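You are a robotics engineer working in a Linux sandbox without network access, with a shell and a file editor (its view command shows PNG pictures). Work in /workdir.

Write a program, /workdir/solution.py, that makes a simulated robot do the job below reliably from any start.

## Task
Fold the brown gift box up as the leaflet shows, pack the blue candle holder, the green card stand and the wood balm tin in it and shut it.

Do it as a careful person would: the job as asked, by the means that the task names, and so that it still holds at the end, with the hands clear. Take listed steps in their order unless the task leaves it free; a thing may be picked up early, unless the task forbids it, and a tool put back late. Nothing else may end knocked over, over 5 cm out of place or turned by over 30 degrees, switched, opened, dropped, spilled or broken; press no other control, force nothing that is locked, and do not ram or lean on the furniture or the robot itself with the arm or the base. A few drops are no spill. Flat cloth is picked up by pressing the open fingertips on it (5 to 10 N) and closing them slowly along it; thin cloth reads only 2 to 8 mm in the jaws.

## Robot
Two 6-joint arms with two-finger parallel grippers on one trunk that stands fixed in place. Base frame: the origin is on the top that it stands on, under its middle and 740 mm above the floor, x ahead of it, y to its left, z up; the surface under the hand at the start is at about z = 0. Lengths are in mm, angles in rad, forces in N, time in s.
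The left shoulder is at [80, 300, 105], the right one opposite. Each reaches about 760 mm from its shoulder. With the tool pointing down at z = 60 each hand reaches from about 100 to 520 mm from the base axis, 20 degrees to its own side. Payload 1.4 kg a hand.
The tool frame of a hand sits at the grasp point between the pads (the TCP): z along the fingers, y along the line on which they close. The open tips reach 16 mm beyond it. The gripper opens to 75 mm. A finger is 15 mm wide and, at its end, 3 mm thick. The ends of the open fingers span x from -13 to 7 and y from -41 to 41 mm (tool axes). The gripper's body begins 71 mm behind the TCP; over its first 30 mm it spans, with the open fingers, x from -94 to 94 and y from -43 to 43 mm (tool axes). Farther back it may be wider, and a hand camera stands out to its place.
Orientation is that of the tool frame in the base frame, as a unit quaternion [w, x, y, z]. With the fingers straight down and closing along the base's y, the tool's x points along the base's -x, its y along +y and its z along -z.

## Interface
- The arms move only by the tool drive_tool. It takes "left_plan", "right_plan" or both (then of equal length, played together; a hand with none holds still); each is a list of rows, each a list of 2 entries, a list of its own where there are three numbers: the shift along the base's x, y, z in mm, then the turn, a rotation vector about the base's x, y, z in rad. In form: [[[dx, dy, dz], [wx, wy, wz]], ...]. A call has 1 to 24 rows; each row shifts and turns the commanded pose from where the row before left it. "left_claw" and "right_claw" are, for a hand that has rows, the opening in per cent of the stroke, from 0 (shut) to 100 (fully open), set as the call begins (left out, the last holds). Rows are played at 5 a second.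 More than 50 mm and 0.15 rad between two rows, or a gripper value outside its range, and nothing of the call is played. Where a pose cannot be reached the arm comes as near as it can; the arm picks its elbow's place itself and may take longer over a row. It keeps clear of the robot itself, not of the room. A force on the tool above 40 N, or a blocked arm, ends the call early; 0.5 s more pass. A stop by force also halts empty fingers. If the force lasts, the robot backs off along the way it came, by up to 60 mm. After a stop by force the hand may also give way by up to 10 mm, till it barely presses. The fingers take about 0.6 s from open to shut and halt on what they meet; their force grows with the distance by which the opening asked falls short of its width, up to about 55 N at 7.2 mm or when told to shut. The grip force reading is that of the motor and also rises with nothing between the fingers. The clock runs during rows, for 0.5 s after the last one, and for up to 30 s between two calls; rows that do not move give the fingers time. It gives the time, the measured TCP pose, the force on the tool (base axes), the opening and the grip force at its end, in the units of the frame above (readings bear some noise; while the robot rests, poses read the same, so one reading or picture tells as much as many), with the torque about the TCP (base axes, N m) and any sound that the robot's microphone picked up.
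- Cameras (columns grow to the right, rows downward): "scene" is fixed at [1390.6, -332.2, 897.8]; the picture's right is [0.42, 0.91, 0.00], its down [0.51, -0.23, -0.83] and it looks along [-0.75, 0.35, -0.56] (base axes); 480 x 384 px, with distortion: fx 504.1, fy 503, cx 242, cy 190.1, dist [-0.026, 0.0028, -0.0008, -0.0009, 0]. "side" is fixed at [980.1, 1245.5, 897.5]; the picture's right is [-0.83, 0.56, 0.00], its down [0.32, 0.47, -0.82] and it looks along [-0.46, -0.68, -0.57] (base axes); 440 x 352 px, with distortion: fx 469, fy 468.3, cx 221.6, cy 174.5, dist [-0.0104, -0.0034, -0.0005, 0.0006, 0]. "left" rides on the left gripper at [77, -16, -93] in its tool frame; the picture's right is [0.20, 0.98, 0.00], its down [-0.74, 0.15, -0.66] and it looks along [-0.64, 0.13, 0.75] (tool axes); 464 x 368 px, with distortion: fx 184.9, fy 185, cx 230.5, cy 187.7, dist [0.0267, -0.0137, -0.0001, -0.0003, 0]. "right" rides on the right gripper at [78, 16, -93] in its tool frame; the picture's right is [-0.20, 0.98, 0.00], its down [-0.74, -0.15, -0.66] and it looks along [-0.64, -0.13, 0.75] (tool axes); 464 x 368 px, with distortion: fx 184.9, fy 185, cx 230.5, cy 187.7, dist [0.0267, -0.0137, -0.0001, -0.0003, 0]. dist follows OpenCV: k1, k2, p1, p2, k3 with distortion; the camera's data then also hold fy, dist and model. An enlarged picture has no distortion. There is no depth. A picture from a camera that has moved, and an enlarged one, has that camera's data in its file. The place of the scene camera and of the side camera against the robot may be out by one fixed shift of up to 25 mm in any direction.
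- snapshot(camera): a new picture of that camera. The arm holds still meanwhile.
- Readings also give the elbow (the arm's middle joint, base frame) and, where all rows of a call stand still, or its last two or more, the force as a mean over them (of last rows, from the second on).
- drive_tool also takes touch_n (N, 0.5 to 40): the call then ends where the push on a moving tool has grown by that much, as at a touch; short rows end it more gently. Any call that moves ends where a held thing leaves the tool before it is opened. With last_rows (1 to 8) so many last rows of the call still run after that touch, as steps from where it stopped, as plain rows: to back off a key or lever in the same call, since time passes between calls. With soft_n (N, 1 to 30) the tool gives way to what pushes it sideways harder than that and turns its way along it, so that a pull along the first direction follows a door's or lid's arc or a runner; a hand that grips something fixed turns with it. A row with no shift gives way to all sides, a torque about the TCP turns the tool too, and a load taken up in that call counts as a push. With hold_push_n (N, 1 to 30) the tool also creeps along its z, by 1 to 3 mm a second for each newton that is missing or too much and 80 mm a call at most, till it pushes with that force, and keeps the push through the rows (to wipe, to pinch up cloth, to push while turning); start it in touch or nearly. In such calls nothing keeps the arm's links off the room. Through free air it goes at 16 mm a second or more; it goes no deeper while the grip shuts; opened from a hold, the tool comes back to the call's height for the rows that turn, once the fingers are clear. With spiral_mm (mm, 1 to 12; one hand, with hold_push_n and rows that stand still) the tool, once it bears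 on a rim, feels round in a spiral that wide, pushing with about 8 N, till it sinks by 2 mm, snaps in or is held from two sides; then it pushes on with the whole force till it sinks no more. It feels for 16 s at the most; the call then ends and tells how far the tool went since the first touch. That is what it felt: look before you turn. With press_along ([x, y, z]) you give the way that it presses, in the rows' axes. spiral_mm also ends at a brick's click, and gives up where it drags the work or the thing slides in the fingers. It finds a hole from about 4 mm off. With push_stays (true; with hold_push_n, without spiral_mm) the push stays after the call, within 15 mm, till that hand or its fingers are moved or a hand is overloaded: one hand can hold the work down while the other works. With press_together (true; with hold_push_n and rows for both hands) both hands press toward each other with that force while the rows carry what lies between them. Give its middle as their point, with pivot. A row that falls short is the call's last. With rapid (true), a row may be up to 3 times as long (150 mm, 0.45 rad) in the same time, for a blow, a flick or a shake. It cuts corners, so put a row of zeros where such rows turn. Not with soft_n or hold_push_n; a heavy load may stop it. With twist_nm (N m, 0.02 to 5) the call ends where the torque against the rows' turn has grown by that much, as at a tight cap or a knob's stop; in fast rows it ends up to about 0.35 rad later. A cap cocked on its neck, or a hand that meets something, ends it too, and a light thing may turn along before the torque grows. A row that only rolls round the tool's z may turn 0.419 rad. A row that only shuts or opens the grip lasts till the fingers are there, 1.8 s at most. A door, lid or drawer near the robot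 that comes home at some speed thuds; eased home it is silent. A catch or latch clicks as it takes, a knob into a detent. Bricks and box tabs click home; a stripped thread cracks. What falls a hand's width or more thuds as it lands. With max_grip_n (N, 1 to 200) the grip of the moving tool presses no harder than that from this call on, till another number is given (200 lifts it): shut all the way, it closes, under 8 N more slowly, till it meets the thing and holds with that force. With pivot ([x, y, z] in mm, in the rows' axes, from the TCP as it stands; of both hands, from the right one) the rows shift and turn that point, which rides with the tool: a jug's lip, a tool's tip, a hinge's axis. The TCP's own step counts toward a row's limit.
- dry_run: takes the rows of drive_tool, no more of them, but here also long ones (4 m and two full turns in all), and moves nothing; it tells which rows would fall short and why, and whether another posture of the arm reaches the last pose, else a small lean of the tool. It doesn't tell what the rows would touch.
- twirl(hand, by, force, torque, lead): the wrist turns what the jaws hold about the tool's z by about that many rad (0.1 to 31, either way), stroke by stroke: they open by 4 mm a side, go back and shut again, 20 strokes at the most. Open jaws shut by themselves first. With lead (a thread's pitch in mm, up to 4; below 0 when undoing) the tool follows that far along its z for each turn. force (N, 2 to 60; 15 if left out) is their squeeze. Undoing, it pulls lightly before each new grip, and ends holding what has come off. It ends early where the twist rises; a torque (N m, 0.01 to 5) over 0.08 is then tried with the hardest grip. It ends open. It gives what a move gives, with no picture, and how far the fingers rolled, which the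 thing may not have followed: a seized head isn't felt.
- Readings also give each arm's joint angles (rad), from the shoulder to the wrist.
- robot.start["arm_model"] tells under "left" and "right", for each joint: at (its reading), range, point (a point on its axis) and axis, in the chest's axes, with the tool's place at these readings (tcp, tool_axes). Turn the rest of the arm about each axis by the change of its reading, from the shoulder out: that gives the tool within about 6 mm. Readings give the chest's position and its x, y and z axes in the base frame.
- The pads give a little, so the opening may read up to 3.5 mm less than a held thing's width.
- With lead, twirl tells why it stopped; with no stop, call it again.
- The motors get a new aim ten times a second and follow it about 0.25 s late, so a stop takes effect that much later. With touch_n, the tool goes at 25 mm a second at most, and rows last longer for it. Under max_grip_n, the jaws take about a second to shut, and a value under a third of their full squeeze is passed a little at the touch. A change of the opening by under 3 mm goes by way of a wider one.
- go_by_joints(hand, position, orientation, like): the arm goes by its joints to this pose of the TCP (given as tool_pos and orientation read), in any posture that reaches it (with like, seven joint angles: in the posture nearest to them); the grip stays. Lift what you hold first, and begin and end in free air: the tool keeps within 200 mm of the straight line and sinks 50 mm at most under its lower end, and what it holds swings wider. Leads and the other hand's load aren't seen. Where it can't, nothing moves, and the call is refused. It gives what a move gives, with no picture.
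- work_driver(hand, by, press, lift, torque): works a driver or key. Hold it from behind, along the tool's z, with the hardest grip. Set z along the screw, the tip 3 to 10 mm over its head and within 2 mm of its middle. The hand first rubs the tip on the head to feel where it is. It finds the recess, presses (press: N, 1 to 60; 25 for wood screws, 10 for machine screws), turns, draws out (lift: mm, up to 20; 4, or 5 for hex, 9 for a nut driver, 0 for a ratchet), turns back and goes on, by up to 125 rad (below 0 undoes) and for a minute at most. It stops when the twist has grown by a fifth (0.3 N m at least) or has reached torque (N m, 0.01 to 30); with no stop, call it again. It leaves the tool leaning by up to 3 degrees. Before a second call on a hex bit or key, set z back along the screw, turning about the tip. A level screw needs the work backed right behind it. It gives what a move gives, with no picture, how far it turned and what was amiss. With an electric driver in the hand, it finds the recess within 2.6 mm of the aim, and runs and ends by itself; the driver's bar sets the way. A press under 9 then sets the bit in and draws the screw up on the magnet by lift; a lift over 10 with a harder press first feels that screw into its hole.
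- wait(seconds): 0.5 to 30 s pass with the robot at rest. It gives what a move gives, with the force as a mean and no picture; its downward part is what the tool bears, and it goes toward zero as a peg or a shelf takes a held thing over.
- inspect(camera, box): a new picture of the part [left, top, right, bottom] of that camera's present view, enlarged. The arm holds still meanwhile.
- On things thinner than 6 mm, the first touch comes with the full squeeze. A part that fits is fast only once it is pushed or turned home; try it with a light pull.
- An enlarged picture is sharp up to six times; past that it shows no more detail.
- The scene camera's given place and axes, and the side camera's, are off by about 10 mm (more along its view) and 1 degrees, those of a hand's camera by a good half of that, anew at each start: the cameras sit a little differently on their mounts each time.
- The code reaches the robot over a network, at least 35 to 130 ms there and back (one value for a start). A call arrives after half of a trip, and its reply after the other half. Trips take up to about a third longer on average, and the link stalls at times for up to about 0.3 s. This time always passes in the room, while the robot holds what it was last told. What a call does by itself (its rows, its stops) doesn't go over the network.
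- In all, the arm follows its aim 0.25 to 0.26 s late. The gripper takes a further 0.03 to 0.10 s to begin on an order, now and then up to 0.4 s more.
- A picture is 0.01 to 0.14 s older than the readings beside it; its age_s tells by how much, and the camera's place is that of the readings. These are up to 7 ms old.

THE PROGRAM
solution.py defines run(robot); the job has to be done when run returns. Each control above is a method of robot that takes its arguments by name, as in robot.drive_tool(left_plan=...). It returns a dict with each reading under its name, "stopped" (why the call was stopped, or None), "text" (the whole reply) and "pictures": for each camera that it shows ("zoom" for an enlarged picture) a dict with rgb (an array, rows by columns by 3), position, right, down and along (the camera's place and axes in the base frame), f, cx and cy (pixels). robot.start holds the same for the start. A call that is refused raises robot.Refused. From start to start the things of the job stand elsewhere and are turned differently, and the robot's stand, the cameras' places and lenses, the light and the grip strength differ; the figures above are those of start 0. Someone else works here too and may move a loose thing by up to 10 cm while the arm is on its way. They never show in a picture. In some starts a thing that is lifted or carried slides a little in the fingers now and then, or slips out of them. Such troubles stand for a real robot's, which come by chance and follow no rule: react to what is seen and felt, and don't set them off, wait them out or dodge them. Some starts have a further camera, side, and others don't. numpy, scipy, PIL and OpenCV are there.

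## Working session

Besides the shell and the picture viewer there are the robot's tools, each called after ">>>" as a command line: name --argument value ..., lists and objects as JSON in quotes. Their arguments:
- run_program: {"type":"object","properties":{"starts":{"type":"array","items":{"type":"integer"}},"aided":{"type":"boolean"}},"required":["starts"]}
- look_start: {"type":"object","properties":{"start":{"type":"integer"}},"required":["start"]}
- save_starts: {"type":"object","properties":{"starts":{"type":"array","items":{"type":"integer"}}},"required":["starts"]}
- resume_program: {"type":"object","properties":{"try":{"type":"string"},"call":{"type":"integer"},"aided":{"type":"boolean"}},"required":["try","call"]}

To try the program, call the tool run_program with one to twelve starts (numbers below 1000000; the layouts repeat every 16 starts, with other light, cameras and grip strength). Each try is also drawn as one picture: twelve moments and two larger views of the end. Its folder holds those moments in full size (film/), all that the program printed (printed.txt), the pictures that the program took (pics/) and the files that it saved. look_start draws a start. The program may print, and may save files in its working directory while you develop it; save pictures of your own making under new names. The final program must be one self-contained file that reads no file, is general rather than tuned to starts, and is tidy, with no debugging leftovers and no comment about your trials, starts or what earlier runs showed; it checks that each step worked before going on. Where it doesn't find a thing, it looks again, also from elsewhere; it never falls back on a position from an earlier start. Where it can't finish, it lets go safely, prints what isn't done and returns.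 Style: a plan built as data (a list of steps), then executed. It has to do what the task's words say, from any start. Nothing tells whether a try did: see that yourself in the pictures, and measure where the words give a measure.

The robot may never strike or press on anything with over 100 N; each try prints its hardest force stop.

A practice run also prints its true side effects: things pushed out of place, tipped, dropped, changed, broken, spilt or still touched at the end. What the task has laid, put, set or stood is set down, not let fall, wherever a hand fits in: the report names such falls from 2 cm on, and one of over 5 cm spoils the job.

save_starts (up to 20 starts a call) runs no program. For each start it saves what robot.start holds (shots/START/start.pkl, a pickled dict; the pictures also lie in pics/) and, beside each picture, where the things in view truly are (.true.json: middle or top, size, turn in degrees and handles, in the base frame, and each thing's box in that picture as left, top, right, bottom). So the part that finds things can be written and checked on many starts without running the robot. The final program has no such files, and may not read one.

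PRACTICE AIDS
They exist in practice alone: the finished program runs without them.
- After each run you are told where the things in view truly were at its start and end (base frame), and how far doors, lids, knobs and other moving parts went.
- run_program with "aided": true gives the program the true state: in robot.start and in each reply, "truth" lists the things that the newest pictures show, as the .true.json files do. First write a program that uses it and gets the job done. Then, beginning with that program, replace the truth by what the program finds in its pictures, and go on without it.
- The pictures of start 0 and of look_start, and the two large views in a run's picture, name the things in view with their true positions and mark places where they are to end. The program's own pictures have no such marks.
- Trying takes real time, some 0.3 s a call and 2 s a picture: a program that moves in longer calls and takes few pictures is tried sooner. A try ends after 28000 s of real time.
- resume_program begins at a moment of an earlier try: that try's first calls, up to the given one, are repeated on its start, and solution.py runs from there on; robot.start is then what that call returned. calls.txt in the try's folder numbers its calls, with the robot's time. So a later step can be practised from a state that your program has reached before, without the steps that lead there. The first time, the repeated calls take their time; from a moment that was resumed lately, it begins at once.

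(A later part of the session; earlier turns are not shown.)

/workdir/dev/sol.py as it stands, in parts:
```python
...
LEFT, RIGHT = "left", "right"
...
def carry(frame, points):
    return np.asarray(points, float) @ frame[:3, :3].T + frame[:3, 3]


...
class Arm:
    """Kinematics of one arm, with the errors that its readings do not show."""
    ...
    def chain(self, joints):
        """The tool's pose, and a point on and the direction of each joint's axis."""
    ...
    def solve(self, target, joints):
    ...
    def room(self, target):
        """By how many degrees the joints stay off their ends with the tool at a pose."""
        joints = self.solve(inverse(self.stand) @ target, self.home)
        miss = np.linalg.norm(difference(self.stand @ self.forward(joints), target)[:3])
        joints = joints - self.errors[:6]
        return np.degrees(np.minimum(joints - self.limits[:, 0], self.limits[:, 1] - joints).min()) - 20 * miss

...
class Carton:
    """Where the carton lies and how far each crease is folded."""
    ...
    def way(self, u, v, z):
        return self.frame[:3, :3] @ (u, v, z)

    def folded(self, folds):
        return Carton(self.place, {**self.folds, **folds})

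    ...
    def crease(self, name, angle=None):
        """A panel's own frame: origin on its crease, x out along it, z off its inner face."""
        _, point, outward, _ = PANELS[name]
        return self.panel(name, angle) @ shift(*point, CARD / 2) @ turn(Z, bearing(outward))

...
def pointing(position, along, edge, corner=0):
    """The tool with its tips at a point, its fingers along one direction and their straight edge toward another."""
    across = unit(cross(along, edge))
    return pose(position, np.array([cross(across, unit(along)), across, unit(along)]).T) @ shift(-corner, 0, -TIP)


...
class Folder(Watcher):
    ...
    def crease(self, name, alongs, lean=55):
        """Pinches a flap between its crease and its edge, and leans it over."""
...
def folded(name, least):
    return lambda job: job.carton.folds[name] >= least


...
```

>>> run_program --starts '[3,6,8,9,12]' --aided true

```text
start 3: the program ran to its end; ended at 229 s after 159 calls; force stops 1, the hardest at 40 N; side effects: tee red was pushed out of place; tee red is still touched; picture: runs/065_start3/film.png
truly, at the start (base frame, mm): brown gift box middle [282.0, 260.0, 2.0], turned 96.0 degrees; blue candle holder middle [315.0, -10.0, 14.0], turned 86.0 degrees; brown gift box inside top [280.0, 260.0, 3.0], turned 96.0 degrees; green card stand middle [399.0, -16.0, 14.0], turned 86.0 degrees; wood balm tin middle [484.0, -22.0, 14.0], turned 86.0 degrees; folded green t-shirt middle [455.0, -245.0, 31.0], turned 91.0 degrees; brown gift box front wall middle [388.0, 270.0, 2.0], turned to -0.0 degrees (shut 90.0, open 0.0); brown gift box wall top middle [416.0, 273.0, 2.0], turned to 0.0 degrees (shut 90.0, open 0.0); folded green t-shirt middle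 [445.0, -249.0, 10.0], turned 89.0 degrees; brown gift box inner wall middle [443.0, 276.0, 2.0], turned to 0.0 degrees (shut 90.0, open 0.0); brown gift box right front ear middle [378.0, 381.0, 2.0], turned to 0.0 degrees (shut 90.0, open 0.0); brown gift box left front ear middle [400.0, 160.0, 2.0], turned to 0.0 degrees (shut 90.0, open 0.0); brown gift box right side middle [271.0, 371.0, 2.0], turned to -0.0 degrees (shut 90.0, open 0.0); blue t-shirt middle [208.0, -283.0, 31.0], its own corners (two of the hem, then the upper outer ends) [[285.0, -276.0, 1.0], [213.0, -286.0, 1.0], [157.0, -182.0, 1.0], [262.0, -358.0, 1.0]], the middle of its top edge [123.0, -259.0, 5.0], 20% lying open; brown gift box left side middle [293.0, 149.0, 2.0], turned to 0.0 degrees (shut 90.0, open 0.0); brown gift box back wall middle [176.0, 249.0, 2.0], turned to 0.1 degrees (shut 90.0, open 0.0)
truly, at the end (base frame, mm): brown gift box middle [372.0, 265.0, 2.0], turned 96.0 degrees; blue candle holder middle [315.0, -10.0, 14.0], turned 86.0 degrees; brown gift box inside top [371.0, 265.0, 3.0], turned 96.0 degrees; green card stand middle [399.0, -16.0, 14.0], turned 86.0 degrees; wood balm tin middle [484.0, -22.0, 14.0], turned 86.0 degrees; brown gift box back wall middle [267.0, 254.0, 2.0], turned to 0.3 degrees (shut 90.0, open 0.0); brown gift box right side middle [361.0, 376.0, 2.0], turned to 0.8 degrees (shut 90.0, open 0.0); blue t-shirt middle [208.0, -283.0, 31.0], its own corners (two of the hem, then the upper outer ends) [[285.0, -276.0, 1.0], [213.0, -286.0, 1.0], [157.0, -182.0, 1.0], [262.0, -358.0, 1.0]], the middle of its top edge [123.0, -259.0, 5.0], 20% lying open; folded green t-shirt middle [455.0, -245.0, 31.0], turned 91.0 degrees; brown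 gift box right back ear middle [255.0, 364.0, 2.0], turned to 0.1 degrees (shut 90.0, open 0.0); brown gift box left side middle [383.0, 170.0, 24.0], turned to 67.4 degrees (shut 90.0, open 0.0); folded green t-shirt middle [445.0, -249.0, 10.0], turned 89.0 degrees; brown gift box left back ear middle [278.0, 159.0, 24.0], turned to 0.2 degrees (shut 90.0, open 0.0); brown gift box front wall middle [478.0, 277.0, 2.0], turned to 0.8 degrees (shut 90.0, open 0.0); brown gift box right front ear middle [467.0, 387.0, 2.0], turned to 1.3 degrees (shut 90.0, open 0.0); brown gift box lid middle [166.0, 243.0, 3.0], turned to 0.4 degrees (shut 90.0, open 0.0)
truly, parts that move: brown gift box front wall turns from 90 (shut) to 0 (open) degrees: -0 at the start, -0 to 1.8 on the way, 0.8 at the end; brown gift box wall top turns from 90 (shut) to 0 (open) degrees: 0 at the start, 0 to 0.6 on the way, 0.6 at the end; brown gift box inner wall turns from 90 (shut) to 0 (open) degrees: 0 at the start, -0.1 to 0 on the way, -0.1 at the end; brown gift box right front ear turns from 90 (shut) to 0 (open) degrees: 0 at the start, 0 to 1.3 on the way, 1.3 at the end; brown gift box left front ear turns from 90 (shut) to 0 (open) degrees: 0 at the start, 0 to 0.5 on the way, 0 at the end; brown gift box right side turns from 90 (shut) to 0 (open) degrees: -0 at the start, -0 to 0.8 on the way, 0.8 at the end; brown gift box left side turns from 90 (shut) to 0 (open) degrees: 0 at the start, 0 to 126.2 on the way, 67.4 at the end; brown gift box back wall turns from 90 (shut) to 0 (open) degrees: 0.1 at the start, -3.3 to 0.4 on the way, 0.3 at the end

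start 6: the program ran to its end; ended at 1067 s after 697 calls; force stops 0; side effects: none; picture: runs/065_start6/film.png
truly, at the start (base frame, mm): brown gift box middle [295.0, 245.0, 2.0], turned 108.0 degrees; blue candle holder middle [310.0, -42.0, 14.0], turned 92.0 degrees; brown gift box inside top [294.0, 245.0, 3.0], turned 108.0 degrees; green card stand middle [395.0, -38.0, 14.0], turned 92.0 degrees; wood balm tin middle [480.0, -35.0, 14.0], turned 92.0 degrees; brown gift box front wall middle [397.0, 278.0, 2.0], turned to 0.0 degrees (shut 90.0, open 0.0); brown gift box wall top middle [423.0, 286.0, 2.0], turned to -0.0 degrees (shut 90.0, open 0.0); brown gift box inner wall middle [449.0, 294.0, 2.0], turned to -0.0 degrees (shut 90.0, open 0.0); folded green t-shirt middle [455.0, -245.0, 31.0], turned 91.0 degrees; folded green t-shirt middle [445.0, -249.0, 10.0], turned 89.0 degrees; brown gift box right front ear middle [364.0, 384.0, 2.0], turned to 0.0 degrees (shut 90.0, open 0.0); brown gift box left front ear middle [431.0, 172.0, 2.0], turned to 0.0 degrees (shut 90.0, open 0.0); brown gift box right side middle [262.0, 351.0, 2.0], turned to 0.0 degrees (shut 90.0, open 0.0); brown gift box left side middle [329.0, 139.0, 2.0], turned to 0.0 degrees (shut 90.0, open 0.0); blue t-shirt middle [208.0, -283.0, 31.0], its own corners (two of the hem, then the upper outer ends) [[285.0, -276.0, 1.0], [213.0, -286.0, 1.0], [157.0, -182.0, 1.0], [262.0, -358.0, 1.0]], the middle of its top edge [123.0, -259.0, 5.0], 20% lying open; brown gift box back wall middle [194.0, 213.0, 2.0], turned to 0.0 degrees (shut 90.0, open 0.0)
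truly, at the end (base frame, mm): brown gift box middle [225.0, 110.0, 2.0], turned -117.0 degrees; blue candle holder middle [183.0, 91.0, 13.0], turned 94.0 degrees; brown gift box inside top [227.0, 109.0, 3.0], turned -117.0 degrees; green card stand middle [239.0, 139.0, 13.0], turned 153.0 degrees; wood balm tin middle [244.0, 61.0, 13.0], turned 105.0 degrees; brown gift box left lid wing middle [355.0, 145.0, 120.0], turned to 66.5 degrees (shut 90.0, open 0.0); blue t-shirt middle [208.0, -283.0, 31.0], its own corners (two of the hem, then the upper outer ends) [[285.0, -276.0, 1.0], [213.0, -286.0, 1.0], [157.0, -182.0, 1.0], [262.0, -358.0, 1.0]], the middle of its top edge [123.0, -259.0, 5.0], 20% lying open; brown gift box left side middle [264.0, 188.0, 26.0], turned to 89.1 degrees (shut 90.0, open 0.0); folded green t-shirt middle [455.0, -245.0, 31.0], turned 91.0 degrees; folded green t-shirt middle [445.0, -249.0, 10.0], turned 89.0 degrees; brown gift box lid flap middle [316.0, 64.0, 199.0], turned to 72.2 degrees (shut 90.0, open 0.0); brown gift box left back ear middle [321.0, 128.0, 26.0], turned to 91.1 degrees (shut 90.0, open 0.0); brown gift box lid middle [330.0, 58.0, 116.0], turned to 36.4 degrees (shut 90.0, open 0.0); brown gift box left front ear middle [181.0, 197.0, 26.0], turned to 89.6 degrees (shut 90.0, open 0.0); brown gift box wall top middle [155.0, 145.0, 51.0], turned to 89.5 degrees (shut 90.0, open 0.0); brown gift box inner wall middle [159.0, 144.0, 26.0], turned to 89.6 degrees (shut 90.0, open 0.0)
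truly, parts that move: brown gift box front wall turns from 90 (shut) to 0 (open) degrees: 0 at the start, -1.1 to 91.6 on the way, 89.4 at the end; brown gift box wall top turns from 90 (shut) to 0 (open) degrees: -0 at the start, -0.2 to 98.7 on the way, 89.5 at the end; brown gift box inner wall turns from 90 (shut) to 0 (open) degrees: -0 at the start, -0 to 106.9 on the way, 89.6 at the end; brown gift box right front ear turns from 90 (shut) to 0 (open) degrees: 0 at the start, -19.2 to 160 on the way, 89.6 at the end; brown gift box left front ear turns from 90 (shut) to 0 (open) degrees: 0 at the start, -16.3 to 162.9 on the way, 89.6 at the end; brown gift box right side turns from 90 (shut) to 0 (open) degrees: 0 at the start, 0 to 146.7 on the way, 89.2 at the end; brown gift box left side turns from 90 (shut) to 0 (open) degrees: 0 at the start, 0 to 145.8 on the way, 89.1 at the end; brown gift box back wall turns from 90 (shut) to 0 (open) degrees: 0 at the start, -1.5 to 90.5 on the way, 59.7 at the end

start 8: the program ran to its end; ended at 1137 s after 710 calls; force stops 1, the hardest at 40 N; side effects: none; picture: runs/065_start8/film.png
truly, at the start (base frame, mm): brown gift box middle [462.0, 274.0, 2.0], turned 111.0 degrees; blue candle holder middle [200.0, 2.0, 14.0], turned 77.0 degrees; brown gift box inside top [461.0, 273.0, 3.0], turned 111.0 degrees; green card stand middle [283.0, -18.0, 14.0], turned 77.0 degrees; wood balm tin middle [366.0, -38.0, 14.0], turned 77.0 degrees; folded green t-shirt middle [455.0, -245.0, 31.0], turned 91.0 degrees; folded green t-shirt middle [445.0, -249.0, 10.0], turned 89.0 degrees; brown gift box back wall middle [363.0, 236.0, 2.0], turned to -0.0 degrees (shut 90.0, open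 0.0); brown gift box right side middle [422.0, 378.0, 2.0], turned to 0.0 degrees (shut 90.0, open 0.0); brown gift box right back ear middle [324.0, 340.0, 2.0], turned to 0.0 degrees (shut 90.0, open 0.0); brown gift box front wall middle [561.0, 312.0, 2.0], turned to -0.0 degrees (shut 90.0, open 0.0); brown gift box lid middle [269.0, 199.0, 2.0], turned to 0.0 degrees (shut 90.0, open 0.0); brown gift box left side middle [502.0, 170.0, 2.0], turned to 0.0 degrees (shut 90.0, open 0.0); brown gift box left back ear middle [403.0, 132.0, 2.0], turned to 0.0 degrees (shut 90.0, open 0.0); brown gift box right lid wing middle [229.0, 292.0, 2.0], turned to 0.0 degrees (shut 90.0, open 0.0); brown gift box right front ear middle [522.0, 416.0, 2.0], turned to -0.0 degrees (shut 90.0, open 0.0)
truly, at the end (base frame, mm): brown gift box middle [292.0, 210.0, 2.0], turned -87.0 degrees; blue candle holder middle [265.0, 176.0, 13.0], turned 123.0 degrees; brown gift box inside top [294.0, 210.0, 3.0], turned -87.0 degrees; green card stand middle [291.0, 245.0, 13.0], turned -176.0 degrees; wood balm tin middle [331.0, 178.0, 13.0], turned 128.0 degrees; brown gift box lid middle [297.0, 210.0, 49.0], turned to 90.4 degrees (shut 90.0, open 0.0); brown gift box wall top middle [214.0, 206.0, 51.0], turned to 87.0 degrees (shut 90.0, open 0.0); brown gift box right lid wing middle [298.0, 133.0, 31.0], turned to 103.4 degrees (shut 90.0, open 0.0); brown gift box right side middle [296.0, 123.0, 26.0], turned to 89.3 degrees (shut 90.0, open 0.0); brown gift box back wall middle [373.0, 214.0, 26.0], turned to 90.5 degrees (shut 90.0, open 0.0); brown gift box right back ear middle [373.0, 155.0, 26.0], turned to 90.9 degrees (shut 90.0, open 0.0); brown gift box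 lid flap middle [221.0, 207.0, 28.0], turned to 89.9 degrees (shut 90.0, open 0.0); brown gift box inner wall middle [217.0, 206.0, 27.0], turned to 92.2 degrees (shut 90.0, open 0.0); brown gift box right front ear middle [217.0, 149.0, 26.0], turned to 89.6 degrees (shut 90.0, open 0.0); brown gift box front wall middle [210.0, 206.0, 26.0], turned to 89.4 degrees (shut 90.0, open 0.0); blue t-shirt middle [208.0, -283.0, 31.0], its own corners (two of the hem, then the upper outer ends) [[285.0, -276.0, 1.0], [213.0, -286.0, 1.0], [157.0, -182.0, 1.0], [262.0, -358.0, 1.0]], the middle of its top edge [123.0, -259.0, 5.0], 20% lying open
truly, parts that move: brown gift box back wall turns from 90 (shut) to 0 (open) degrees: -0 at the start, -1.3 to 90.5 on the way, 90.5 at the end; brown gift box right side turns from 90 (shut) to 0 (open) degrees: 0 at the start, 0 to 146.7 on the way, 89.3 at the end; brown gift box right back ear turns from 90 (shut) to 0 (open) degrees: 0 at the start, -19.4 to 172 on the way, 90.9 at the end; brown gift box front wall turns from 90 (shut) to 0 (open) degrees: -0 at the start, -2.8 to 91.5 on the way, 89.4 at the end; brown gift box lid turns from 90 (shut) to 0 (open) degrees: 0 at the start, -1.8 to 90.4 on the way, 90.4 at the end; brown gift box left side turns from 90 (shut) to 0 (open) degrees: 0 at the start, 0 to 146.7 on the way, 89.3 at the end; brown gift box left back ear turns from 90 (shut) to 0 (open) degrees: 0 at the start, -19.1 to 172 on the way, 92.2 at the end; brown gift box right lid wing turns from 90 (shut) to 0 (open) degrees: 0 at the start, 0 to 172 on the way, 103.4 at the end

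start 9: the program ran to its end; ended at 805 s after 519 calls; force stops 2, the hardest at 48 N; side effects: none; picture: runs/065_start9/film.png
truly, at the start (base frame, mm): brown gift box middle [350.0, 282.0, 2.0], turned 101.0 degrees; blue candle holder middle [333.0, -25.0, 14.0], turned 96.0 degrees; brown gift box inside top [349.0, 282.0, 3.0], turned 101.0 degrees; green card stand middle [417.0, -16.0, 14.0], turned 96.0 degrees; wood balm tin middle [502.0, -8.0, 14.0], turned 96.0 degrees; folded green t-shirt middle [455.0, -245.0, 31.0], turned 91.0 degrees; brown gift box front wall middle [455.0, 302.0, 2.0], turned to -0.0 degrees (shut 90.0, open 0.0); folded green t-shirt middle [445.0, -249.0, 10.0], turned 89.0 degrees; brown gift box wall top middle [482.0, 307.0, 2.0], turned to -0.0 degrees (shut 90.0, open 0.0); brown gift box inner wall middle [509.0, 312.0, 2.0], turned to 0.0 degrees (shut 90.0, open 0.0); brown gift box right side middle [330.0, 391.0, 2.0], turned to 0.0 degrees (shut 90.0, open 0.0); brown gift box right front ear middle [435.0, 411.0, 2.0], turned to -0.0 degrees (shut 90.0, open 0.0); brown gift box left side middle [371.0, 173.0, 2.0], turned to 0.0 degrees (shut 90.0, open 0.0); brown gift box left front ear middle [476.0, 193.0, 2.0], turned to -0.0 degrees (shut 90.0, open 0.0); brown gift box back wall middle [246.0, 262.0, 2.0], turned to -0.0 degrees (shut 90.0, open 0.0); blue t-shirt middle [208.0, -283.0, 31.0], its own corners (two of the hem, then the upper outer ends) [[285.0, -276.0, 1.0], [213.0, -286.0, 1.0], [157.0, -182.0, 1.0], [262.0, -358.0, 1.0]], the middle of its top edge [123.0, -259.0, 5.0], 20% lying open
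truly, at the end (base frame, mm): brown gift box middle [371.0, 321.0, 2.0], turned -15.0 degrees; blue candle holder middle [333.0, -25.0, 14.0], turned 96.0 degrees; brown gift box inside top [371.0, 323.0, 3.0], turned -15.0 degrees; green card stand middle [417.0, -16.0, 14.0], turned 96.0 degrees; wood balm tin middle [502.0, -8.0, 14.0], turned 96.0 degrees; brown gift box inner wall middle [347.0, 233.0, 58.0], turned to 66.0 degrees (shut 90.0, open 0.0); brown gift box left side middle [285.0, 344.0, 26.0], turned to 84.8 degrees (shut 90.0, open 0.0); brown gift box left front ear middle [292.0, 258.0, 29.0], turned to 83.8 degrees (shut 90.0, open 0.0); brown gift box wall top middle [342.0, 213.0, 44.0], turned to 34.1 degrees (shut 90.0, open 0.0); brown gift box left back ear middle [332.0, 413.0, 28.0], turned to 88.2 degrees (shut 90.0, open 0.0); brown gift box front wall middle [346.0, 227.0, 21.0], turned to 52.1 degrees (shut 90.0, open 0.0); blue t-shirt middle [208.0, -283.0, 31.0], its own corners (two of the hem, then the upper outer ends) [[285.0, -276.0, 1.0], [213.0, -286.0, 1.0], [157.0, -182.0, 1.0], [262.0, -358.0, 1.0]], the middle of its top edge [123.0, -259.0, 5.0], 20% lying open; brown gift box right front ear middle [407.0, 227.0, 28.0], turned to 84.2 degrees (shut 90.0, open 0.0); folded green t-shirt middle [455.0, -245.0, 31.0], turned 91.0 degrees; brown gift box right side middle [456.0, 298.0, 26.0], turned to 85.8 degrees (shut 90.0, open 0.0); brown gift box right back ear middle [450.0, 383.0, 28.0], turned to 86.1 degrees (shut 90.0, open 0.0)
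truly, parts that move: brown gift box front wall turns from 90 (shut) to 0 (open) degrees: -0 at the start, -1.6 to 91.7 on the way, 52.1 at the end; brown gift box wall top turns from 90 (shut) to 0 (open) degrees: -0 at the start, -0.2 to 97.7 on the way, 34.1 at the end; brown gift box inner wall turns from 90 (shut) to 0 (open) degrees: 0 at the start, -0.1 to 112.9 on the way, 66 at the end; brown gift box right side turns from 90 (shut) to 0 (open) degrees: 0 at the start, 0 to 147 on the way, 85.8 at the end; brown gift box right front ear turns from 90 (shut) to 0 (open) degrees: -0 at the start, -20 to 162 on the way, 84.2 at the end; brown gift box left side turns from 90 (shut) to 0 (open) degrees: 0 at the start, 0 to 145.7 on the way, 84.8 at the end; brown gift box left front ear turns from 90 (shut) to 0 (open) degrees: -0 at the start, -16.3 to 163.7 on the way, 83.8 at the end; brown gift box back wall turns from 90 (shut) to 0 (open) degrees: -0 at the start, -1.6 to 2.4 on the way, 0 at the end

start 12: the program ran to its end; ended at 621 s after 411 calls; force stops 0; side effects: none; picture: runs/065_start12/film.png
truly, at the start (base frame, mm): brown gift box middle [295.0, 246.0, 2.0], turned 110.0 degrees; blue candle holder middle [317.0, -15.0, 14.0], turned 85.0 degrees; brown gift box inside top [293.0, 246.0, 3.0], turned 110.0 degrees; green card stand middle [401.0, -22.0, 14.0], turned 85.0 degrees; wood balm tin middle [486.0, -29.0, 14.0], turned 85.0 degrees; folded green t-shirt middle [455.0, -245.0, 31.0], turned 91.0 degrees; brown gift box front wall middle [394.0, 283.0, 2.0], turned to -0.0 degrees (shut 90.0, open 0.0); brown gift box wall top middle [421.0, 293.0, 2.0], turned to 0.0 degrees (shut 90.0,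 open 0.0); brown gift box inner wall middle [446.0, 303.0, 2.0], turned to 0.0 degrees (shut 90.0, open 0.0); folded green t-shirt middle [445.0, -249.0, 10.0], turned 89.0 degrees; brown gift box right front ear middle [357.0, 388.0, 2.0], turned to -0.0 degrees (shut 90.0, open 0.0); brown gift box left front ear middle [434.0, 180.0, 2.0], turned to -0.0 degrees (shut 90.0, open 0.0); brown gift box right side middle [256.0, 351.0, 2.0], turned to -0.0 degrees (shut 90.0, open 0.0); brown gift box left side middle [333.0, 142.0, 2.0], turned to -0.0 degrees (shut 90.0, open 0.0); blue t-shirt middle [208.0, -283.0, 31.0], its own corners (two of the hem, then the upper outer ends) [[285.0, -276.0, 1.0], [213.0, -286.0, 1.0], [157.0, -182.0, 1.0], [262.0, -358.0, 1.0]], the middle of its top edge [123.0, -259.0, 5.0], 20% lying open; brown gift box back wall middle [195.0, 209.0, 2.0], turned to -0.0 degrees (shut 90.0, open 0.0)
truly, at the end (base frame, mm): brown gift box middle [372.0, 327.0, 2.0], turned -13.0 degrees; blue candle holder middle [317.0, -15.0, 14.0], turned 85.0 degrees; brown gift box inside top [372.0, 329.0, 3.0], turned -13.0 degrees; green card stand middle [401.0, -22.0, 14.0], turned 85.0 degrees; wood balm tin middle [486.0, -29.0, 14.0], turned 85.0 degrees; brown gift box wall top middle [354.0, 251.0, 52.0], turned to 70.0 degrees (shut 90.0, open 0.0); brown gift box inner wall middle [355.0, 255.0, 29.0], turned to 108.1 degrees (shut 90.0, open 0.0); brown gift box front wall middle [353.0, 248.0, 26.0], turned to 89.7 degrees (shut 90.0, open 0.0); brown gift box left front ear middle [298.0, 264.0, 27.0], turned to 89.6 degrees (shut 90.0, open 0.0); brown gift box right front ear middle [410.0, 238.0, 27.0], turned to 89.6 degrees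 (shut 90.0, open 0.0); folded green t-shirt middle [455.0, -245.0, 31.0], turned 91.0 degrees; blue t-shirt middle [208.0, -283.0, 31.0], its own corners (two of the hem, then the upper outer ends) [[285.0, -276.0, 1.0], [213.0, -286.0, 1.0], [157.0, -182.0, 1.0], [262.0, -358.0, 1.0]], the middle of its top edge [123.0, -259.0, 5.0], 20% lying open; brown gift box left side middle [287.0, 347.0, 26.0], turned to 88.3 degrees (shut 90.0, open 0.0); folded green t-shirt middle [445.0, -249.0, 10.0], turned 89.0 degrees; brown gift box right side middle [456.0, 308.0, 26.0], turned to 89.1 degrees (shut 90.0, open 0.0); brown gift box left back ear middle [331.0, 428.0, 27.0], turned to 67.5 degrees (shut 90.0, open 0.0)
truly, parts that move: brown gift box front wall turns from 90 (shut) to 0 (open) degrees: -0 at the start, -1.6 to 91.5 on the way, 89.7 at the end; brown gift box wall top turns from 90 (shut) to 0 (open) degrees: 0 at the start, -0.2 to 97.5 on the way, 70 at the end; brown gift box inner wall turns from 90 (shut) to 0 (open) degrees: 0 at the start, -0.1 to 110.2 on the way, 108.1 at the end; brown gift box right front ear turns from 90 (shut) to 0 (open) degrees: -0 at the start, -20.1 to 159 on the way, 89.6 at the end; brown gift box left front ear turns from 90 (shut) to 0 (open) degrees: -0 at the start, -17.4 to 163.3 on the way, 89.6 at the end; brown gift box right side turns from 90 (shut) to 0 (open) degrees: -0 at the start, -0 to 147 on the way, 89.1 at the end; brown gift box left side turns from 90 (shut) to 0 (open) degrees: -0 at the start, -0 to 146.1 on the way, 88.3 at the end; brown gift box back wall turns from 90 (shut) to 0 (open) degrees: -0 at the start, -1.3 to 2.8 on the way, -0 at the end
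```

```bash
cd /workdir; cat > o <<'E'
#!/bin/bash
cd /workdir; n=${1:-$(ls -d runs/* | tail -1 | cut -c6-8)}; for d in runs/${n}*; do echo "== $d"; grep -v "^shares\|held thing left.*measured\|  > .*stopped" $d/out.txt | sed -E 's/^([0-9]+) ([a-z]+) .* (n[0-9]+) t[0-9]+ c[0-9] /\1 \2 \3 /; s/stopped in row [0-9]+ //; s/the force on the tool passed its limit at//; s/\(the reading.*//' | cut -c1-170 | awk '{if($2=="crease" && $0!~/ERR/){ if(p!=$1) printf "%s%s crease %s",(p?"\n":""),$1,$3; p=$1; for(i=8;i<=NF;i++) printf " %s",$i} else {if(p) print ""; p=""; print}}'; tail -3 $d/printed.txt; done; true
E
./o
```

```text
== runs/065_start12
gauge [-6.1  1.3  0.5]
0 find the blank n83 t106 c10 | 295 246 20 
1 crease n101 s-=26 s-=68
3 turn n136 | 375 326 -103 
4 crease n155 s+=20 s+=68
5 stand n191 | 381 321 -102 be-=-6 fe-=-6 s-=85
6 stand n206 | 379 323 -101 be+=-8 fe+=-8 s+=86
7 turn n221 | 375 325 -100 be+=82
8 turn n236 | 379 324 -101 fe+=83
9 turn n251 | 379 324 -101 be-=84
10 turn n270 | 379 324 -101 fe-=85
12 roll n332 | 384 342 -102 be+=65 be-=67 front=90 fe+=90 fe-=90 inner=108 s+=88 s-=88 top=70
13 press n353 | 384 345 -102 
13 press n374 | 385 349 -102 
13 press n411 | 372 327 -103 
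LEFT UNDONE press the tabs into the slots
real 727 cpu 18
== runs/065_start3
gauge [-5.4  0.3 -0.1]
0 find the blank n83 t112 c10 | 282 260 6 
  !! 88 crease:790 (left hand):  40 N 
1 crease n106 s-=27 s-=67
2 draw n159 | 372 265 6 
DONE
real 374 cpu 12
== runs/065_start6
gauge [-8.8  7.2  0.8]
0 find the blank n83 t105 c10 | 295 245 18 
1 crease n101 s-=27 s-=64
2 draw n136 | 389 272 16 
3 turn n153 | 387 315 -104 
4 crease n171 s+=26 s+=70
5 stand n223 | 382 314 -107 be-=-6 fe-=-6 s-=84
6 stand n238 | 379 316 -106 be+=-8 fe+=-8 s+=86
7 turn n253 | 379 317 -105 be+=81
8 turn n268 | 384 314 -107 fe+=83
9 turn n283 | 384 314 -107 be-=84
10 turn n302 | 385 315 -107 fe-=84
12 roll n363 | 396 332 -110 be+=64 be-=69 front=89 fe+=90 fe-=90 inner=90 s+=89 s-=89 top=89
14 square n393 | 378 320 -106 be+=90
15 square n404 | 376 321 -105 be-=92
16 turn n423 | 250 225 -146 
17 crease n441 w+=26 w+=70
18 crease n477 w-=20 w-=45 w-=66
19 crease n531 flap=25 w+=60 flap=72 w+=57
20 raise n571 | 324 209 -173 back=20
21 pack n594 | 324 209 -173 
22 pack n617 | 324 209 -173 
23 pack n640 | 324 209 -173 
  > shut the lid, wings and flap inside: the left hand does not reach there
24 shut n697 | 225 110 153 back=60 lid=36 w+=103
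LEFT UNDONE shut the lid, wings and flap inside
real 1316 cpu 24
== runs/065_start8
gauge [-3.7  6.1  0.8]
0 find n83 | 462 274 21 
1 crease n102 s-=25 s-=67
3 turn n137 | 374 319 -103 
4 crease n155 s+=25 s+=68
5 stand n191 | 384 319 -104 be-=-8 fe-=-8 s-=85
6 stand n206 | 383 320 -104 be+=-8 fe+=-8 s+=86
7 turn n221 | 384 323 -103 be+=83
8 turn n236 | 387 322 -105 fe+=82
9 turn n251 | 387 322 -105 be-=85
10 turn n271 | 387 323 -104 fe-=84
12 roll n333 | 394 340 -105 be+=79 be-=83 front=89 fe+=90 fe-=90 inner=92 s+=89 s-=89 top=87
14 square n363 | 372 322 -104 be+=91
15 square n374 | 369 323 -103 be-=93
16 turn n393 | 243 227 -145 
17 crease n411 w+=25 w+=66
18 crease n447 w-=19
  !! 452 crease:790 (left hand):  40 N 
18 crease n470 w-=41 w-=66
19 crease n524 flap=14 flap=40 flap=66 w+=63
20 raise n582 | 323 208 -172 back=19
21 pack n605 | 323 208 -172 
22 pack n628 | 323 208 -172 
23 pack n651 | 323 208 -172 
24 shut n710 | 292 210 -177 back=90 flap=90 lid=90 w+=103 w-=88
DONE
real 1318 cpu 23
== runs/065_start9
gauge [-4.4  6.3  1. ]
0 find n83 | 350 282 11 
1 crease n102 s-=26 s-=58
3 turn n137 | 390 314 -104 
4 crease n156 s+=26 s+=63
5 stand n192 | 400 315 -106 be-=-6 fe-=-6 s-=84
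6 stand n229 | 372 318 -107 be+=-8 fe+=-8 s+=85
7 turn n244 | 374 320 -107 be+=82
8 turn n259 | 376 318 -108 fe+=84
9 turn n274 | 377 317 -108 be-=84
10 turn n294 | 378 321 -108 fe-=84
12 roll n356 | 360 332 -114 back=-2 be+=65 be-=68 front=53 inner=63 s-=87 top=53
7 turn n390 | 376 311 -101 back=-0 be+=86
9 turn n405 | 375 308 -103 be-=88
  !! 445 roll_front:1022 (left hand):  41 N 
12 roll n462 | 372 311 -104 inner=65 s-=85 top=42
  !! 502 roll_front:1024 drive_tabs:1035 (left hand):  48 N 
12 roll n519 | 371 321 -105 top=34
LEFT UNDONE roll the front wall over the ears
real 925 cpu 18
```

```bash
cd /workdir; cat > f <<'E'
#!/bin/bash
# ./f RUN_startK a b [pattern]
/workdir/t $1 $2 $3 | sed -E 's/^([0-9]+) [0-9]+ [a-z_]+/\1 /;s/stopped in row/STOP/;s/\((left|right) hand\).*//' | grep -E "${4:-.}"; echo
E
chmod +x f; grep -n "from_above(.*27\|from_above(73" dev/sol.py | cut -c1-150; ./f 065_start12 305 347; ./f 065_start9 326 349 "=|heard|STOP"; ./f 065_start8 311 327;  ./f 065_start6 343 357 "=|heard"
```

```text
1015:        hands.swing(LEFT, self.from_above(0, 27, 85, 10, 48), 48)
1016:        hands.move(LEFT, self.from_above(47, 27, 60, 3, 48))
1017:        hands.move(LEFT, self.from_above(47, 27, 41, 3, 48), force=(0, 0, -6), pace=6)
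1018:        hands.move(LEFT, self.from_above(50, 27, 35, 0, 36), force=(0, 0, -6), pace=6, claw=36)
1022:            hands.move(LEFT, self.from_above(u, 27, z, 0, 85 - u), claw=85 - u, force=(0, 0, -4), pace=6)
1028:        self.hands.swing(LEFT, self.from_above(44, 27, 70, 0, 46), 46)
1029:        self.hands.move(LEFT, self.from_above(44, 27, 25, 0, 46), pace=10)
1035:        hands.move(LEFT, self.from_above(54, 27, 8, 0, 31), claw=31, force=(0, 0, -2), pace=5)
1036:        hands.move(LEFT, self.from_above(73, 27, 8, 0, 10), claw=0, pace=4)
1041:        hands.move(LEFT, self.from_above(58, 27, 76, 0, 40))
1042:        hands.move(LEFT, self.from_above(73, 0, 76), claw=0, pace=12)
1043:        hands.move(LEFT, self.from_above(73, 0, 56))
1045:            hands.move(LEFT, self.from_above(73, 0, 53), force=(0, 0, -force), pace=3)
1046:        hands.move(LEFT, self.from_above(73, 0, 75))
305 :1016 L 0 -1 -1 F -1 2 1 o48 | 384 338 -102 
306 :1017 L -0 1 -3 F -1 1 4 o48 | 384 338 -102 top=93
307 :1018 L 1 0 -2 F -0 -1 4 o36 | 385 337 -103 front=88 inner=29 top=96
308 :1019 R -1 0 2 F -4 0 -0 o0 | 382 336 -101 
309 :1022 L 0 -1 0 F -0 -0 2 o32 | 383 338 -102 inner=37 STOP 2 
310 :1022 L 0 -1 -0 F 0 -2 4 o32 R 0 -0 -1 F -2 0 0 o0 | 383 338 -102 
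311 :1022 L -0 -1 1 F -1 0 5 o28 | 383 339 -102 inner=46
312 :1024 :1035 L 2 -2 1 F 0 -0 5 o31 | 382 334 -102 inner=55
313 :1024 :1036 L -2 -2 1 F -1 -0 3 o8 | 384 343 -102 t1 front=90 inner=109 top=71
314 :1024 :1037 L -2 -2 1 F -0 -1 4 o8 | 384 343 -102 t1 
315 :1024 :1038 L -2 -3 -3 F -0 -0 28 o8 | 384 342 -102 t1 
316 :1024 :1039 L -2 -2 1 F 0 -1 3 o8 | 384 342 -102 t1 
317 :1024 :1040 L -1 -2 1 F -0 -2 1 o40 | 384 342 -102 
318 :1024 :1041 L -1 -1 -2 F 1 -1 -2 o40 | 384 342 -102 
319 :1024 :1042 L 0 -2 -1 F -1 3 1 o0 | 384 342 -102 
320 :1024 :1043 L 0 -1 1 F 0 0 1 o0 | 384 342 -102 
321 :1024 :1045 L 0 0 -1 F -0 3 23 o0 | 384 342 -102 inner=108
322 :1024 :1045 L 0 -1 -4 F 0 3 28 o0 | 384 342 -102 
323 :1024 :1046 L 0 -1 -1 F 1 2 -0 o0 | 384 342 -102 
324 :1025 :887 R -1 0 -1 F -1 1 -0 o75 | 384 342 -102 
325 :1025 :887 L 0 -1 -1 F 0 1 -1 o0 R -1 0 -1 F -0 0 -2 o75 | 384 342 -102 
333 :1028 L -0 -1 1 F 0 2 0 o46 | 384 342 -102 
334 :1029 L -1 -1 1 F 0 0 1 o46 | 384 342 -102 
335 :1030 :1035 L -0 -1 -0 F -1 -1 2 o31 | 385 345 -102 
336 :1030 :1036 L -2 -1 -1 F -2 2 1 o8 | 385 346 -102 inner=110
337 :1030 :1037 L -2 -1 -1 F -2 2 2 o8 | 385 346 -102 
338 :1030 :1038 L -1 -3 -4 F -0 1 26 o8 | 384 346 -102 
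339 :1030 :1039 L -1 -2 -0 F 0 1 0 o8 | 384 346 -102 
340 :1030 :1040 L -1 -2 -1 F -1 3 0 o40 | 384 345 -102 
341 :1030 :1041 L -1 -1 -1 F 1 0 -1 o40 | 384 345 -102 
342 :1030 :1042 L 0 -2 -0 F 0 3 1 o0 | 384 345 -102 
343 :1030 :1043 L 0 -1 2 F 0 1 1 o0 | 384 345 -102 
344 :1030 :1045 L -0 1 -1 F 0 1 20 o0 | 384 345 -102 inner=108
345 :1030 :1045 L -0 -1 -3 F 1 3 29 o0 | 384 345 -102 
346 :1030 :1046 L -0 -1 -1 F 1 -1 -1 o0 | 384 345 -102 

326 :1011 R -2 1 -0 F 2 -1 7 o0 | 386 333 -110 fe+=90 inner=32 top=72
327 :1012 L 1 -3 -1 F 2 -2 -1 o74 | 386 333 -110 be+=64 be-=68 inner=29 s+=89 s-=89 top=86
328 :1015 L -0 -0 -0 F 2 -2 -1 o48 | 386 332 -110 inner=25 top=90
330 :1017 L 0 2 -3 F -0 2 4 o48 | 386 332 -110 top=94
331 :1018 L 0 1 -2 F -1 3 4 o36 | 386 332 -111 front=89 inner=29 top=97
333 :1022 L -0 -0 -1 F -0 2 6 o32 | 385 332 -110 inner=37
334 :1022 L -1 -1 1 F -1 1 2 o27 | 385 332 -110 inner=47 STOP 1 
336 :1024 :1035 L 3 -2 -0 F -1 0 4 o29 | 384 328 -111 inner=57
337 :1024 :1036 L -2 -2 1 F -2 3 2 o9 | 387 336 -111 t1 inner=109 top=71
341 :1024 :1040 L -1 -3 -1 F -0 1 2 o40 | 381 322 -112 front=86 inner=75 top=67
342 :1024 :1041 L 0 -1 -3 F -1 1 -2 o40 | 384 316 -112 t11 inner=78 top=64
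343 :1024 :1042 L 3 1 -1 F -0 0 -0 o12 | 366 337 -112 t10 front=89 inner=104 top=71
344 :1024 :1043 L 2 2 1 F 2 1 0 o12 | 368 337 -112 t9 back=2
345 :1024 :1045 L 3 7 -9 F 0 1 0 o10 | 371 338 -112 t8 inner=108
346 :1024 :1045 L 3 8 -15 F 1 -3 0 o8 | 372 338 -112 t7 back=-1 inner=110
348 :1025 :887 R 1 1 0 F -1 0 -1 o75 | 365 342 -111 t6 top=69

311 :1022 L -1 0 -2 F 0 2 6 o31 R -0 -0 -2 F 1 -0 -2 o0 | 394 336 -105 inner=39
312 :1022 L -1 -0 -1 F -1 -0 6 o28 | 394 336 -105 inner=47
313 :1024 :1035 L 1 -2 2 F -0 -0 5 o31 | 392 333 -105 inner=55
314 :1024 :1036 L -4 -2 2 F -1 4 6 o9 | 394 341 -105 t1 front=90 inner=109 top=71
315 :1024 :1037 L -4 -2 2 F -1 2 6 o9 | 394 341 -105 t1 
316 :1024 :1038 L -3 -4 -4 F -1 -2 28 o9 | 394 341 -105 t1 
317 :1024 :1039 L -4 -2 1 F -1 -3 3 o9 | 394 341 -105 t1 inner=108 top=73
318 :1024 :1040 L -2 -1 1 F -1 -1 1 o40 | 394 340 -105 inner=104 top=75
319 :1024 :1041 L -1 -1 -1 F 0 -1 -1 o40 | 394 340 -105 
320 :1024 :1042 L 1 -1 -1 F 0 2 1 o0 | 394 340 -105 
321 :1024 :1043 L 0 -1 1 F -0 -0 0 o0 | 394 340 -105 
322 :1024 :1045 L 0 1 -3 F 0 2 21 o0 | 394 340 -105 inner=97 top=82 heard: click, click
323 :1024 :1045 L 1 -1 -5 F 0 0 27 o0 | 394 340 -105 inner=93 top=86
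324 :1024 :1046 L -0 0 -0 F 0 -1 -0 o0 | 394 340 -105 
325 :1025 :887 R 0 0 -0 F 1 -0 -2 o75 | 394 340 -105 
326 :1025 :887 L -1 0 0 F 0 1 -0 o0 R -1 1 1 F 1 -1 -1 o75 | 394 340 -105 

343 :1024 :1035 L 2 -3 4 F -1 -0 6 o31 | 392 323 -110 inner=52
344 :1024 :1036 L -3 -3 3 F -2 -2 4 o8 | 396 334 -110 t1 inner=107 s+=88 top=73
348 :1024 :1040 L -1 -3 3 F 0 -0 1 o40 | 396 332 -110 inner=102 top=77
352 :1024 :1045 L 0 -1 -2 F 0 2 19 o0 | 396 332 -110 inner=96 top=83 heard: click, click
353 :1024 :1045 L -0 -2 -5 F -1 1 24 o0 | 396 332 -110 inner=90 top=89
```

```bash
cd /workdir && grep -h "sweep_ear.*pin" runs/065_start[68]/trace.txt | cut -c1-100 | tail -3; g(){ awk -v a=$2 -v b=$3 '$1>=a && $1<=b && $1!="#"' runs/$1/trace.txt | sed -E 's/^([0-9]+) [0-9]+ shut/\1 /;s/ [a-z_]+:/ :/;s/stopped in row/STOP/;s/\((left|right) hand\)/\1/' | cut -c1-135; echo; }; g 065_start6 641 688; g 065_start8 652 703 | grep "="
```

```text
351 565 sweep_ear:962 pin:880 R 1 1 -2 F -1 -0 0 o0 | 371 322 -104 
352 566 sweep_ear:962 pin:881 R 0 1 -0 F -0 0 1 o0 | 371 322 -104 
353 571 sweep_ear:962 pin:882 R 1 -2 -7 F 6 -1 13 o0 | 371 322 -104 
641 :1173 :1124 L -0 -1 0 F 4 0 -2 o34 | 324 209 -173 
642 :1173 :1124 L 2 -1 0 F 5 0 -1 o34 | 324 209 -173 
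643 :1173 :1124 L 2 1 -0 F 2 -0 -1 o2 | 321 214 -175 w-=72
644 :1173 :1125 L 1 1 -1 F -1 -1 3 o2 | 302 210 -174 t1 back=68 lid=13
645 :1173 :1128 R 1 1 -0 F 2 0 0 o40 | 302 210 -174 t1 
650 :1173 :1130 R 3 1 -1 F 3 3 0 o40 | 301 210 -174 t1 w+=72
651 :1173 :1131 R -0 3 -1 F 3 5 0 o40 | 301 210 -174 w+=125
652 :1173 :1132 R 4 2 -0 F 4 4 -1 o24 | 301 212 -173 back=66 w+=145 w-=74
653 :1173 :1133 R 3 3 -1 F 4 5 -0 o6 | 299 216 -175 back=69 w+=172 w-=76
654 :1173 :1134 R 3 3 -1 F 3 5 1 o6 | 299 216 -175 
655 :1173 :1136 L 2 -1 -5 F -0 -0 0 o28 | 299 217 -176 w-=66
656 :1173 :1137 L 1 -0 -1 F -0 0 -0 o28 | 299 218 -176 lid=11
657 :1173 :1138 L -0 -1 0 F 0 0 -0 o0 | 299 218 -176 
658 :1174 L -1 0 0 F 2 2 -2 o0 | 299 218 -176 
663 :1177 R -0 -1 2 F -2 -1 1 o6 | 299 221 -176 back=90 lid=27
668 :1180 L -0 1 1 F -1 -1 1 o0 | 299 221 -177 
669 :1181 :1166 L 0 -2 -2 F -1 -4 1 o0 R 1 -1 1 F -2 -0 1 o6 | 297 222 -176 w-=102
670 :1182 :1166 L 2 -0 -2 F -0 -3 1 o0 R 1 0 2 F -0 3 1 o6 | 299 222 -177 lid=51
671 :1183 L 1 -0 -3 F 2 2 -2 o0 | 299 222 -177 w-=87
672 :1184 R -0 -0 2 F -1 -1 2 o6 | 299 223 -177 lid=65
677 :1187 L 0 -0 -0 F 1 1 2 o0 | 299 223 -177 
678 :1188 L 0 -1 2 F 1 1 3 o0 | 299 223 -177 flap=84
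679 :1189 :1166 L 2 -3 -0 F 3 0 2 o0 R -0 -0 1 F -2 -1 2 o6 | 301 222 -177 flap=108 lid=67
680 1043 :890 let_go:659 L 3 -1 -2 F 2 -0 -2 o0 | 301 222 -177 flap=96
681 1044 :890 let_go:660 L 4 -1 -3 F 2 1 -2 o0 | 301 223 -177 flap=84
682 1045 :890 let_go:661 L 1 -0 -1 F -1 -1 -1 o0 | 300 223 -177 flap=72
683 1046 :891 let_go:659 R -1 1 -3 F 0 -1 -3 o6 | 299 222 -177 lid=65
684 1047 :891 let_go:660 R -1 1 -5 F -0 1 -1 o28 | 298 223 -178 back=89 lid=59 w+=142
685 1048 :891 let_go:661 R -0 -0 -2 F -2 -3 -1 o28 | 296 195 175 back=86 lid=56 w+=115
686 1049 :891 let_go:663 R -1 1 -3 F -1 -0 -2 o28 | 295 195 175 lid=54 w+=114
687 1052 :893 park:648 L 1 1 2 F -2 -0 0 o75 | 295 195 175 
688 1053 :893 park:649 L 1 -0 -0 F -2 -0 1 o75 R -1 1 -3 F -1 -0 -2 o28 | 295 195 175 

654 :1173 :1124 L 1 2 1 F 4 -0 1 o2 | 321 211 -173 w-=72
655 :1173 :1125 L 1 0 -1 F -2 0 2 o2 | 300 206 -172 back=67 lid=14
661 :1173 :1130 R 5 -1 0 F 4 2 0 o40 | 299 206 -172 w+=75
662 :1173 :1131 R 1 3 -0 F 3 4 0 o40 | 299 206 -172 w+=123
663 :1173 :1132 R 4 2 -1 F 6 5 0 o24 | 298 210 -172 w+=146 w-=74
664 :1173 :1133 R 2 2 -1 F 5 6 0 o6 | 295 213 -174 w+=172
666 :1173 :1136 L 3 -0 -4 F -1 1 1 o28 | 295 214 -174 lid=12 w-=66
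674 :1177 R 0 -0 1 F 0 -2 0 o6 | 294 216 -174 back=90 lid=27
680 :1181 :1166 L -1 -1 -1 F -0 -4 2 o0 R 1 -1 1 F -1 2 1 o6 | 293 217 -174 w-=102
681 :1182 :1166 L 3 -1 -1 F -2 -3 0 o0 R 1 -1 2 F -1 1 1 o6 | 294 217 -175 lid=51
682 :1183 L 1 0 -0 F 1 1 -1 o0 | 294 217 -175 w-=86
683 :1184 R 0 -0 1 F 0 -0 2 o6 | 294 217 -174 lid=65
689 :1188 L 1 -2 1 F 2 1 4 o0 | 294 217 -174 flap=81
690 :1189 :1166 L 2 -2 -0 F 3 0 2 o0 R -1 0 0 F -1 1 3 o6 | 297 216 -175 flap=103 lid=67
691 :1190 :1166 L 2 -2 -0 F 1 -0 2 o0 R -1 -0 1 F -3 1 2 o6 | 298 217 -176 flap=101 lid=80
692 :1191 L 1 -0 0 F -0 -1 -1 o0 | 292 218 -174 flap=96
694 :1196 R -0 -1 1 F -1 -2 0 o32 | 292 219 -174 w+=165
695 :1198 R 1 -1 1 F -1 -4 -1 o32 | 292 215 -175 flap=94 w+=150
696 :1198 R 2 -3 3 F -0 -4 0 o32 | 292 210 -177 w+=132
697 :1199 R -0 -1 1 F -1 -0 -2 o32 | 292 210 -177 w+=103
698 :1200 L 3 2 -3 F -2 0 3 o0 | 292 210 -177 flap=90 lid=90
```

```bash
cd /workdir && python3 - <<'E'
import sys,pickle; sys.path.insert(0,'dev')
from sol import *
st=pickle.load(open('shots/5/start.pkl','rb'));A=Arm(st,LEFT);np.set_printoptions(suppress=True,linewidth=160)
print(np.degrees(A.limits).round().T)
for pl in((301,222,-177),(294,217,-174),(320,218,-172),(315,215,-168),(285,225,-180)):
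    c=Carton(pl);o=[]
    for lid,al,edge in((66,-.55,(0,-1,0)),(79,-.55,(0,-1,0)),(79,-.35,(0,-1,0)),(79,-.55,(-.3,-1,0)),(79,-.55,(-.6,-1,0))):
        T=pointing(carry(c.folded({'back':90,'lid':lid}).crease('flap',104),(22,28,-1.5)),c.way(al,0,-1),c.way(*edge))
        o.append(f"{A.room(T):.0f}{np.degrees(A.solve(T,A.home))[1:].round().astype(int)}")
    print(pl,*o)
E
```

```text
[[-148.  -88.    2.  -88.    2. -118.]
 [ 173.  118.  175.   88.  178.  118.]]
(301, 222, -177) 30[-37 140  58 112 -43] 28[-37 147  52 113 -41] 33[-31 142  55 103 -47] 26[-39 149  53 113 -53] 25[-41 150  54 114 -63]
(294, 217, -174) 28[-34 138  60 114 -34] 29[-34 146  53 115 -32] 31[-29 141  57 105 -40] 28[-35 147  54 116 -44] 26[-36 149  55 116 -54]
(320, 218, -172) 33[-30 136  55 113 -39] 31[-29 144  48 113 -38] 35[-24 138  53 104 -43] 30[-30 145  49 114 -50] 28[-32 147  50 115 -61]
(315, 215, -168) 31[-26 134  57 115 -32] 33[-26 142  50 116 -30] 34[-22 136  54 106 -36] 32[-26 143  51 116 -41] 30[-27 145  51 117 -52]
(285, 225, -180) 26[-42 141  62 112 -43] 26[-43 149  56 113 -41] 30[-36 144  58 103 -49] 24[-45 151  57 114 -52] 23[-47 152  59 114 -62]
```

```bash
cd /workdir && python3 - <<'E'
import sys,pickle; sys.path.insert(0,'dev')
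from sol import *
st=pickle.load(open('shots/5/start.pkl','rb'));A=Arm(st,LEFT);np.set_printoptions(suppress=True,linewidth=160)
print(A.points.round(),A.axes.round(1))
for e in(20,72,120,146,160,175):
    q=A.home.copy();q[2]=np.radians(e);T,P,_=A.chain(q);print(e,np.linalg.norm(P[3]-P[1]).round())
c=Carton((301,222,-177));T=pointing(carry(c.folded({'back':90,'lid':79}).crease('flap',104),(22,28,-1.5)),c.way(-.55,0,-1),c.way(0,-1,0))
print(T.round(2));print(A.chain(A.solve(T,A.home))[1].round())
E
```

```text
[[ 60. 300.  64.]
 [ 80. 300. 105.]
 [191. 299. 345.]
 [442. 298. 370.]
 [482. 298. 296.]
 [442. 298. 260.]] [[ 0.  0. -1.]
 [ 0.  1.  0.]
 [ 0.  1.  0.]
 [ 0.  1.  0.]
 [ 1. -0.  0.]
 [-0.  0.  1.]]
20 515.0
72 451.0
120 310.0
146 209.0
160 150.0
175 85.0
[[ -0.05   0.88   0.48 224.36]
 [  1.     0.05   0.03 246.02]
 [  0.     0.48  -0.88  71.88]
 [  0.     0.     0.     1.  ]]
[[ 60. 300.  64.]
 [ 73. 285. 105.]
 [-31. 407. 315.]
 [131. 216. 288.]
 [171. 169. 230.]
 [164. 199. 187.]]
```

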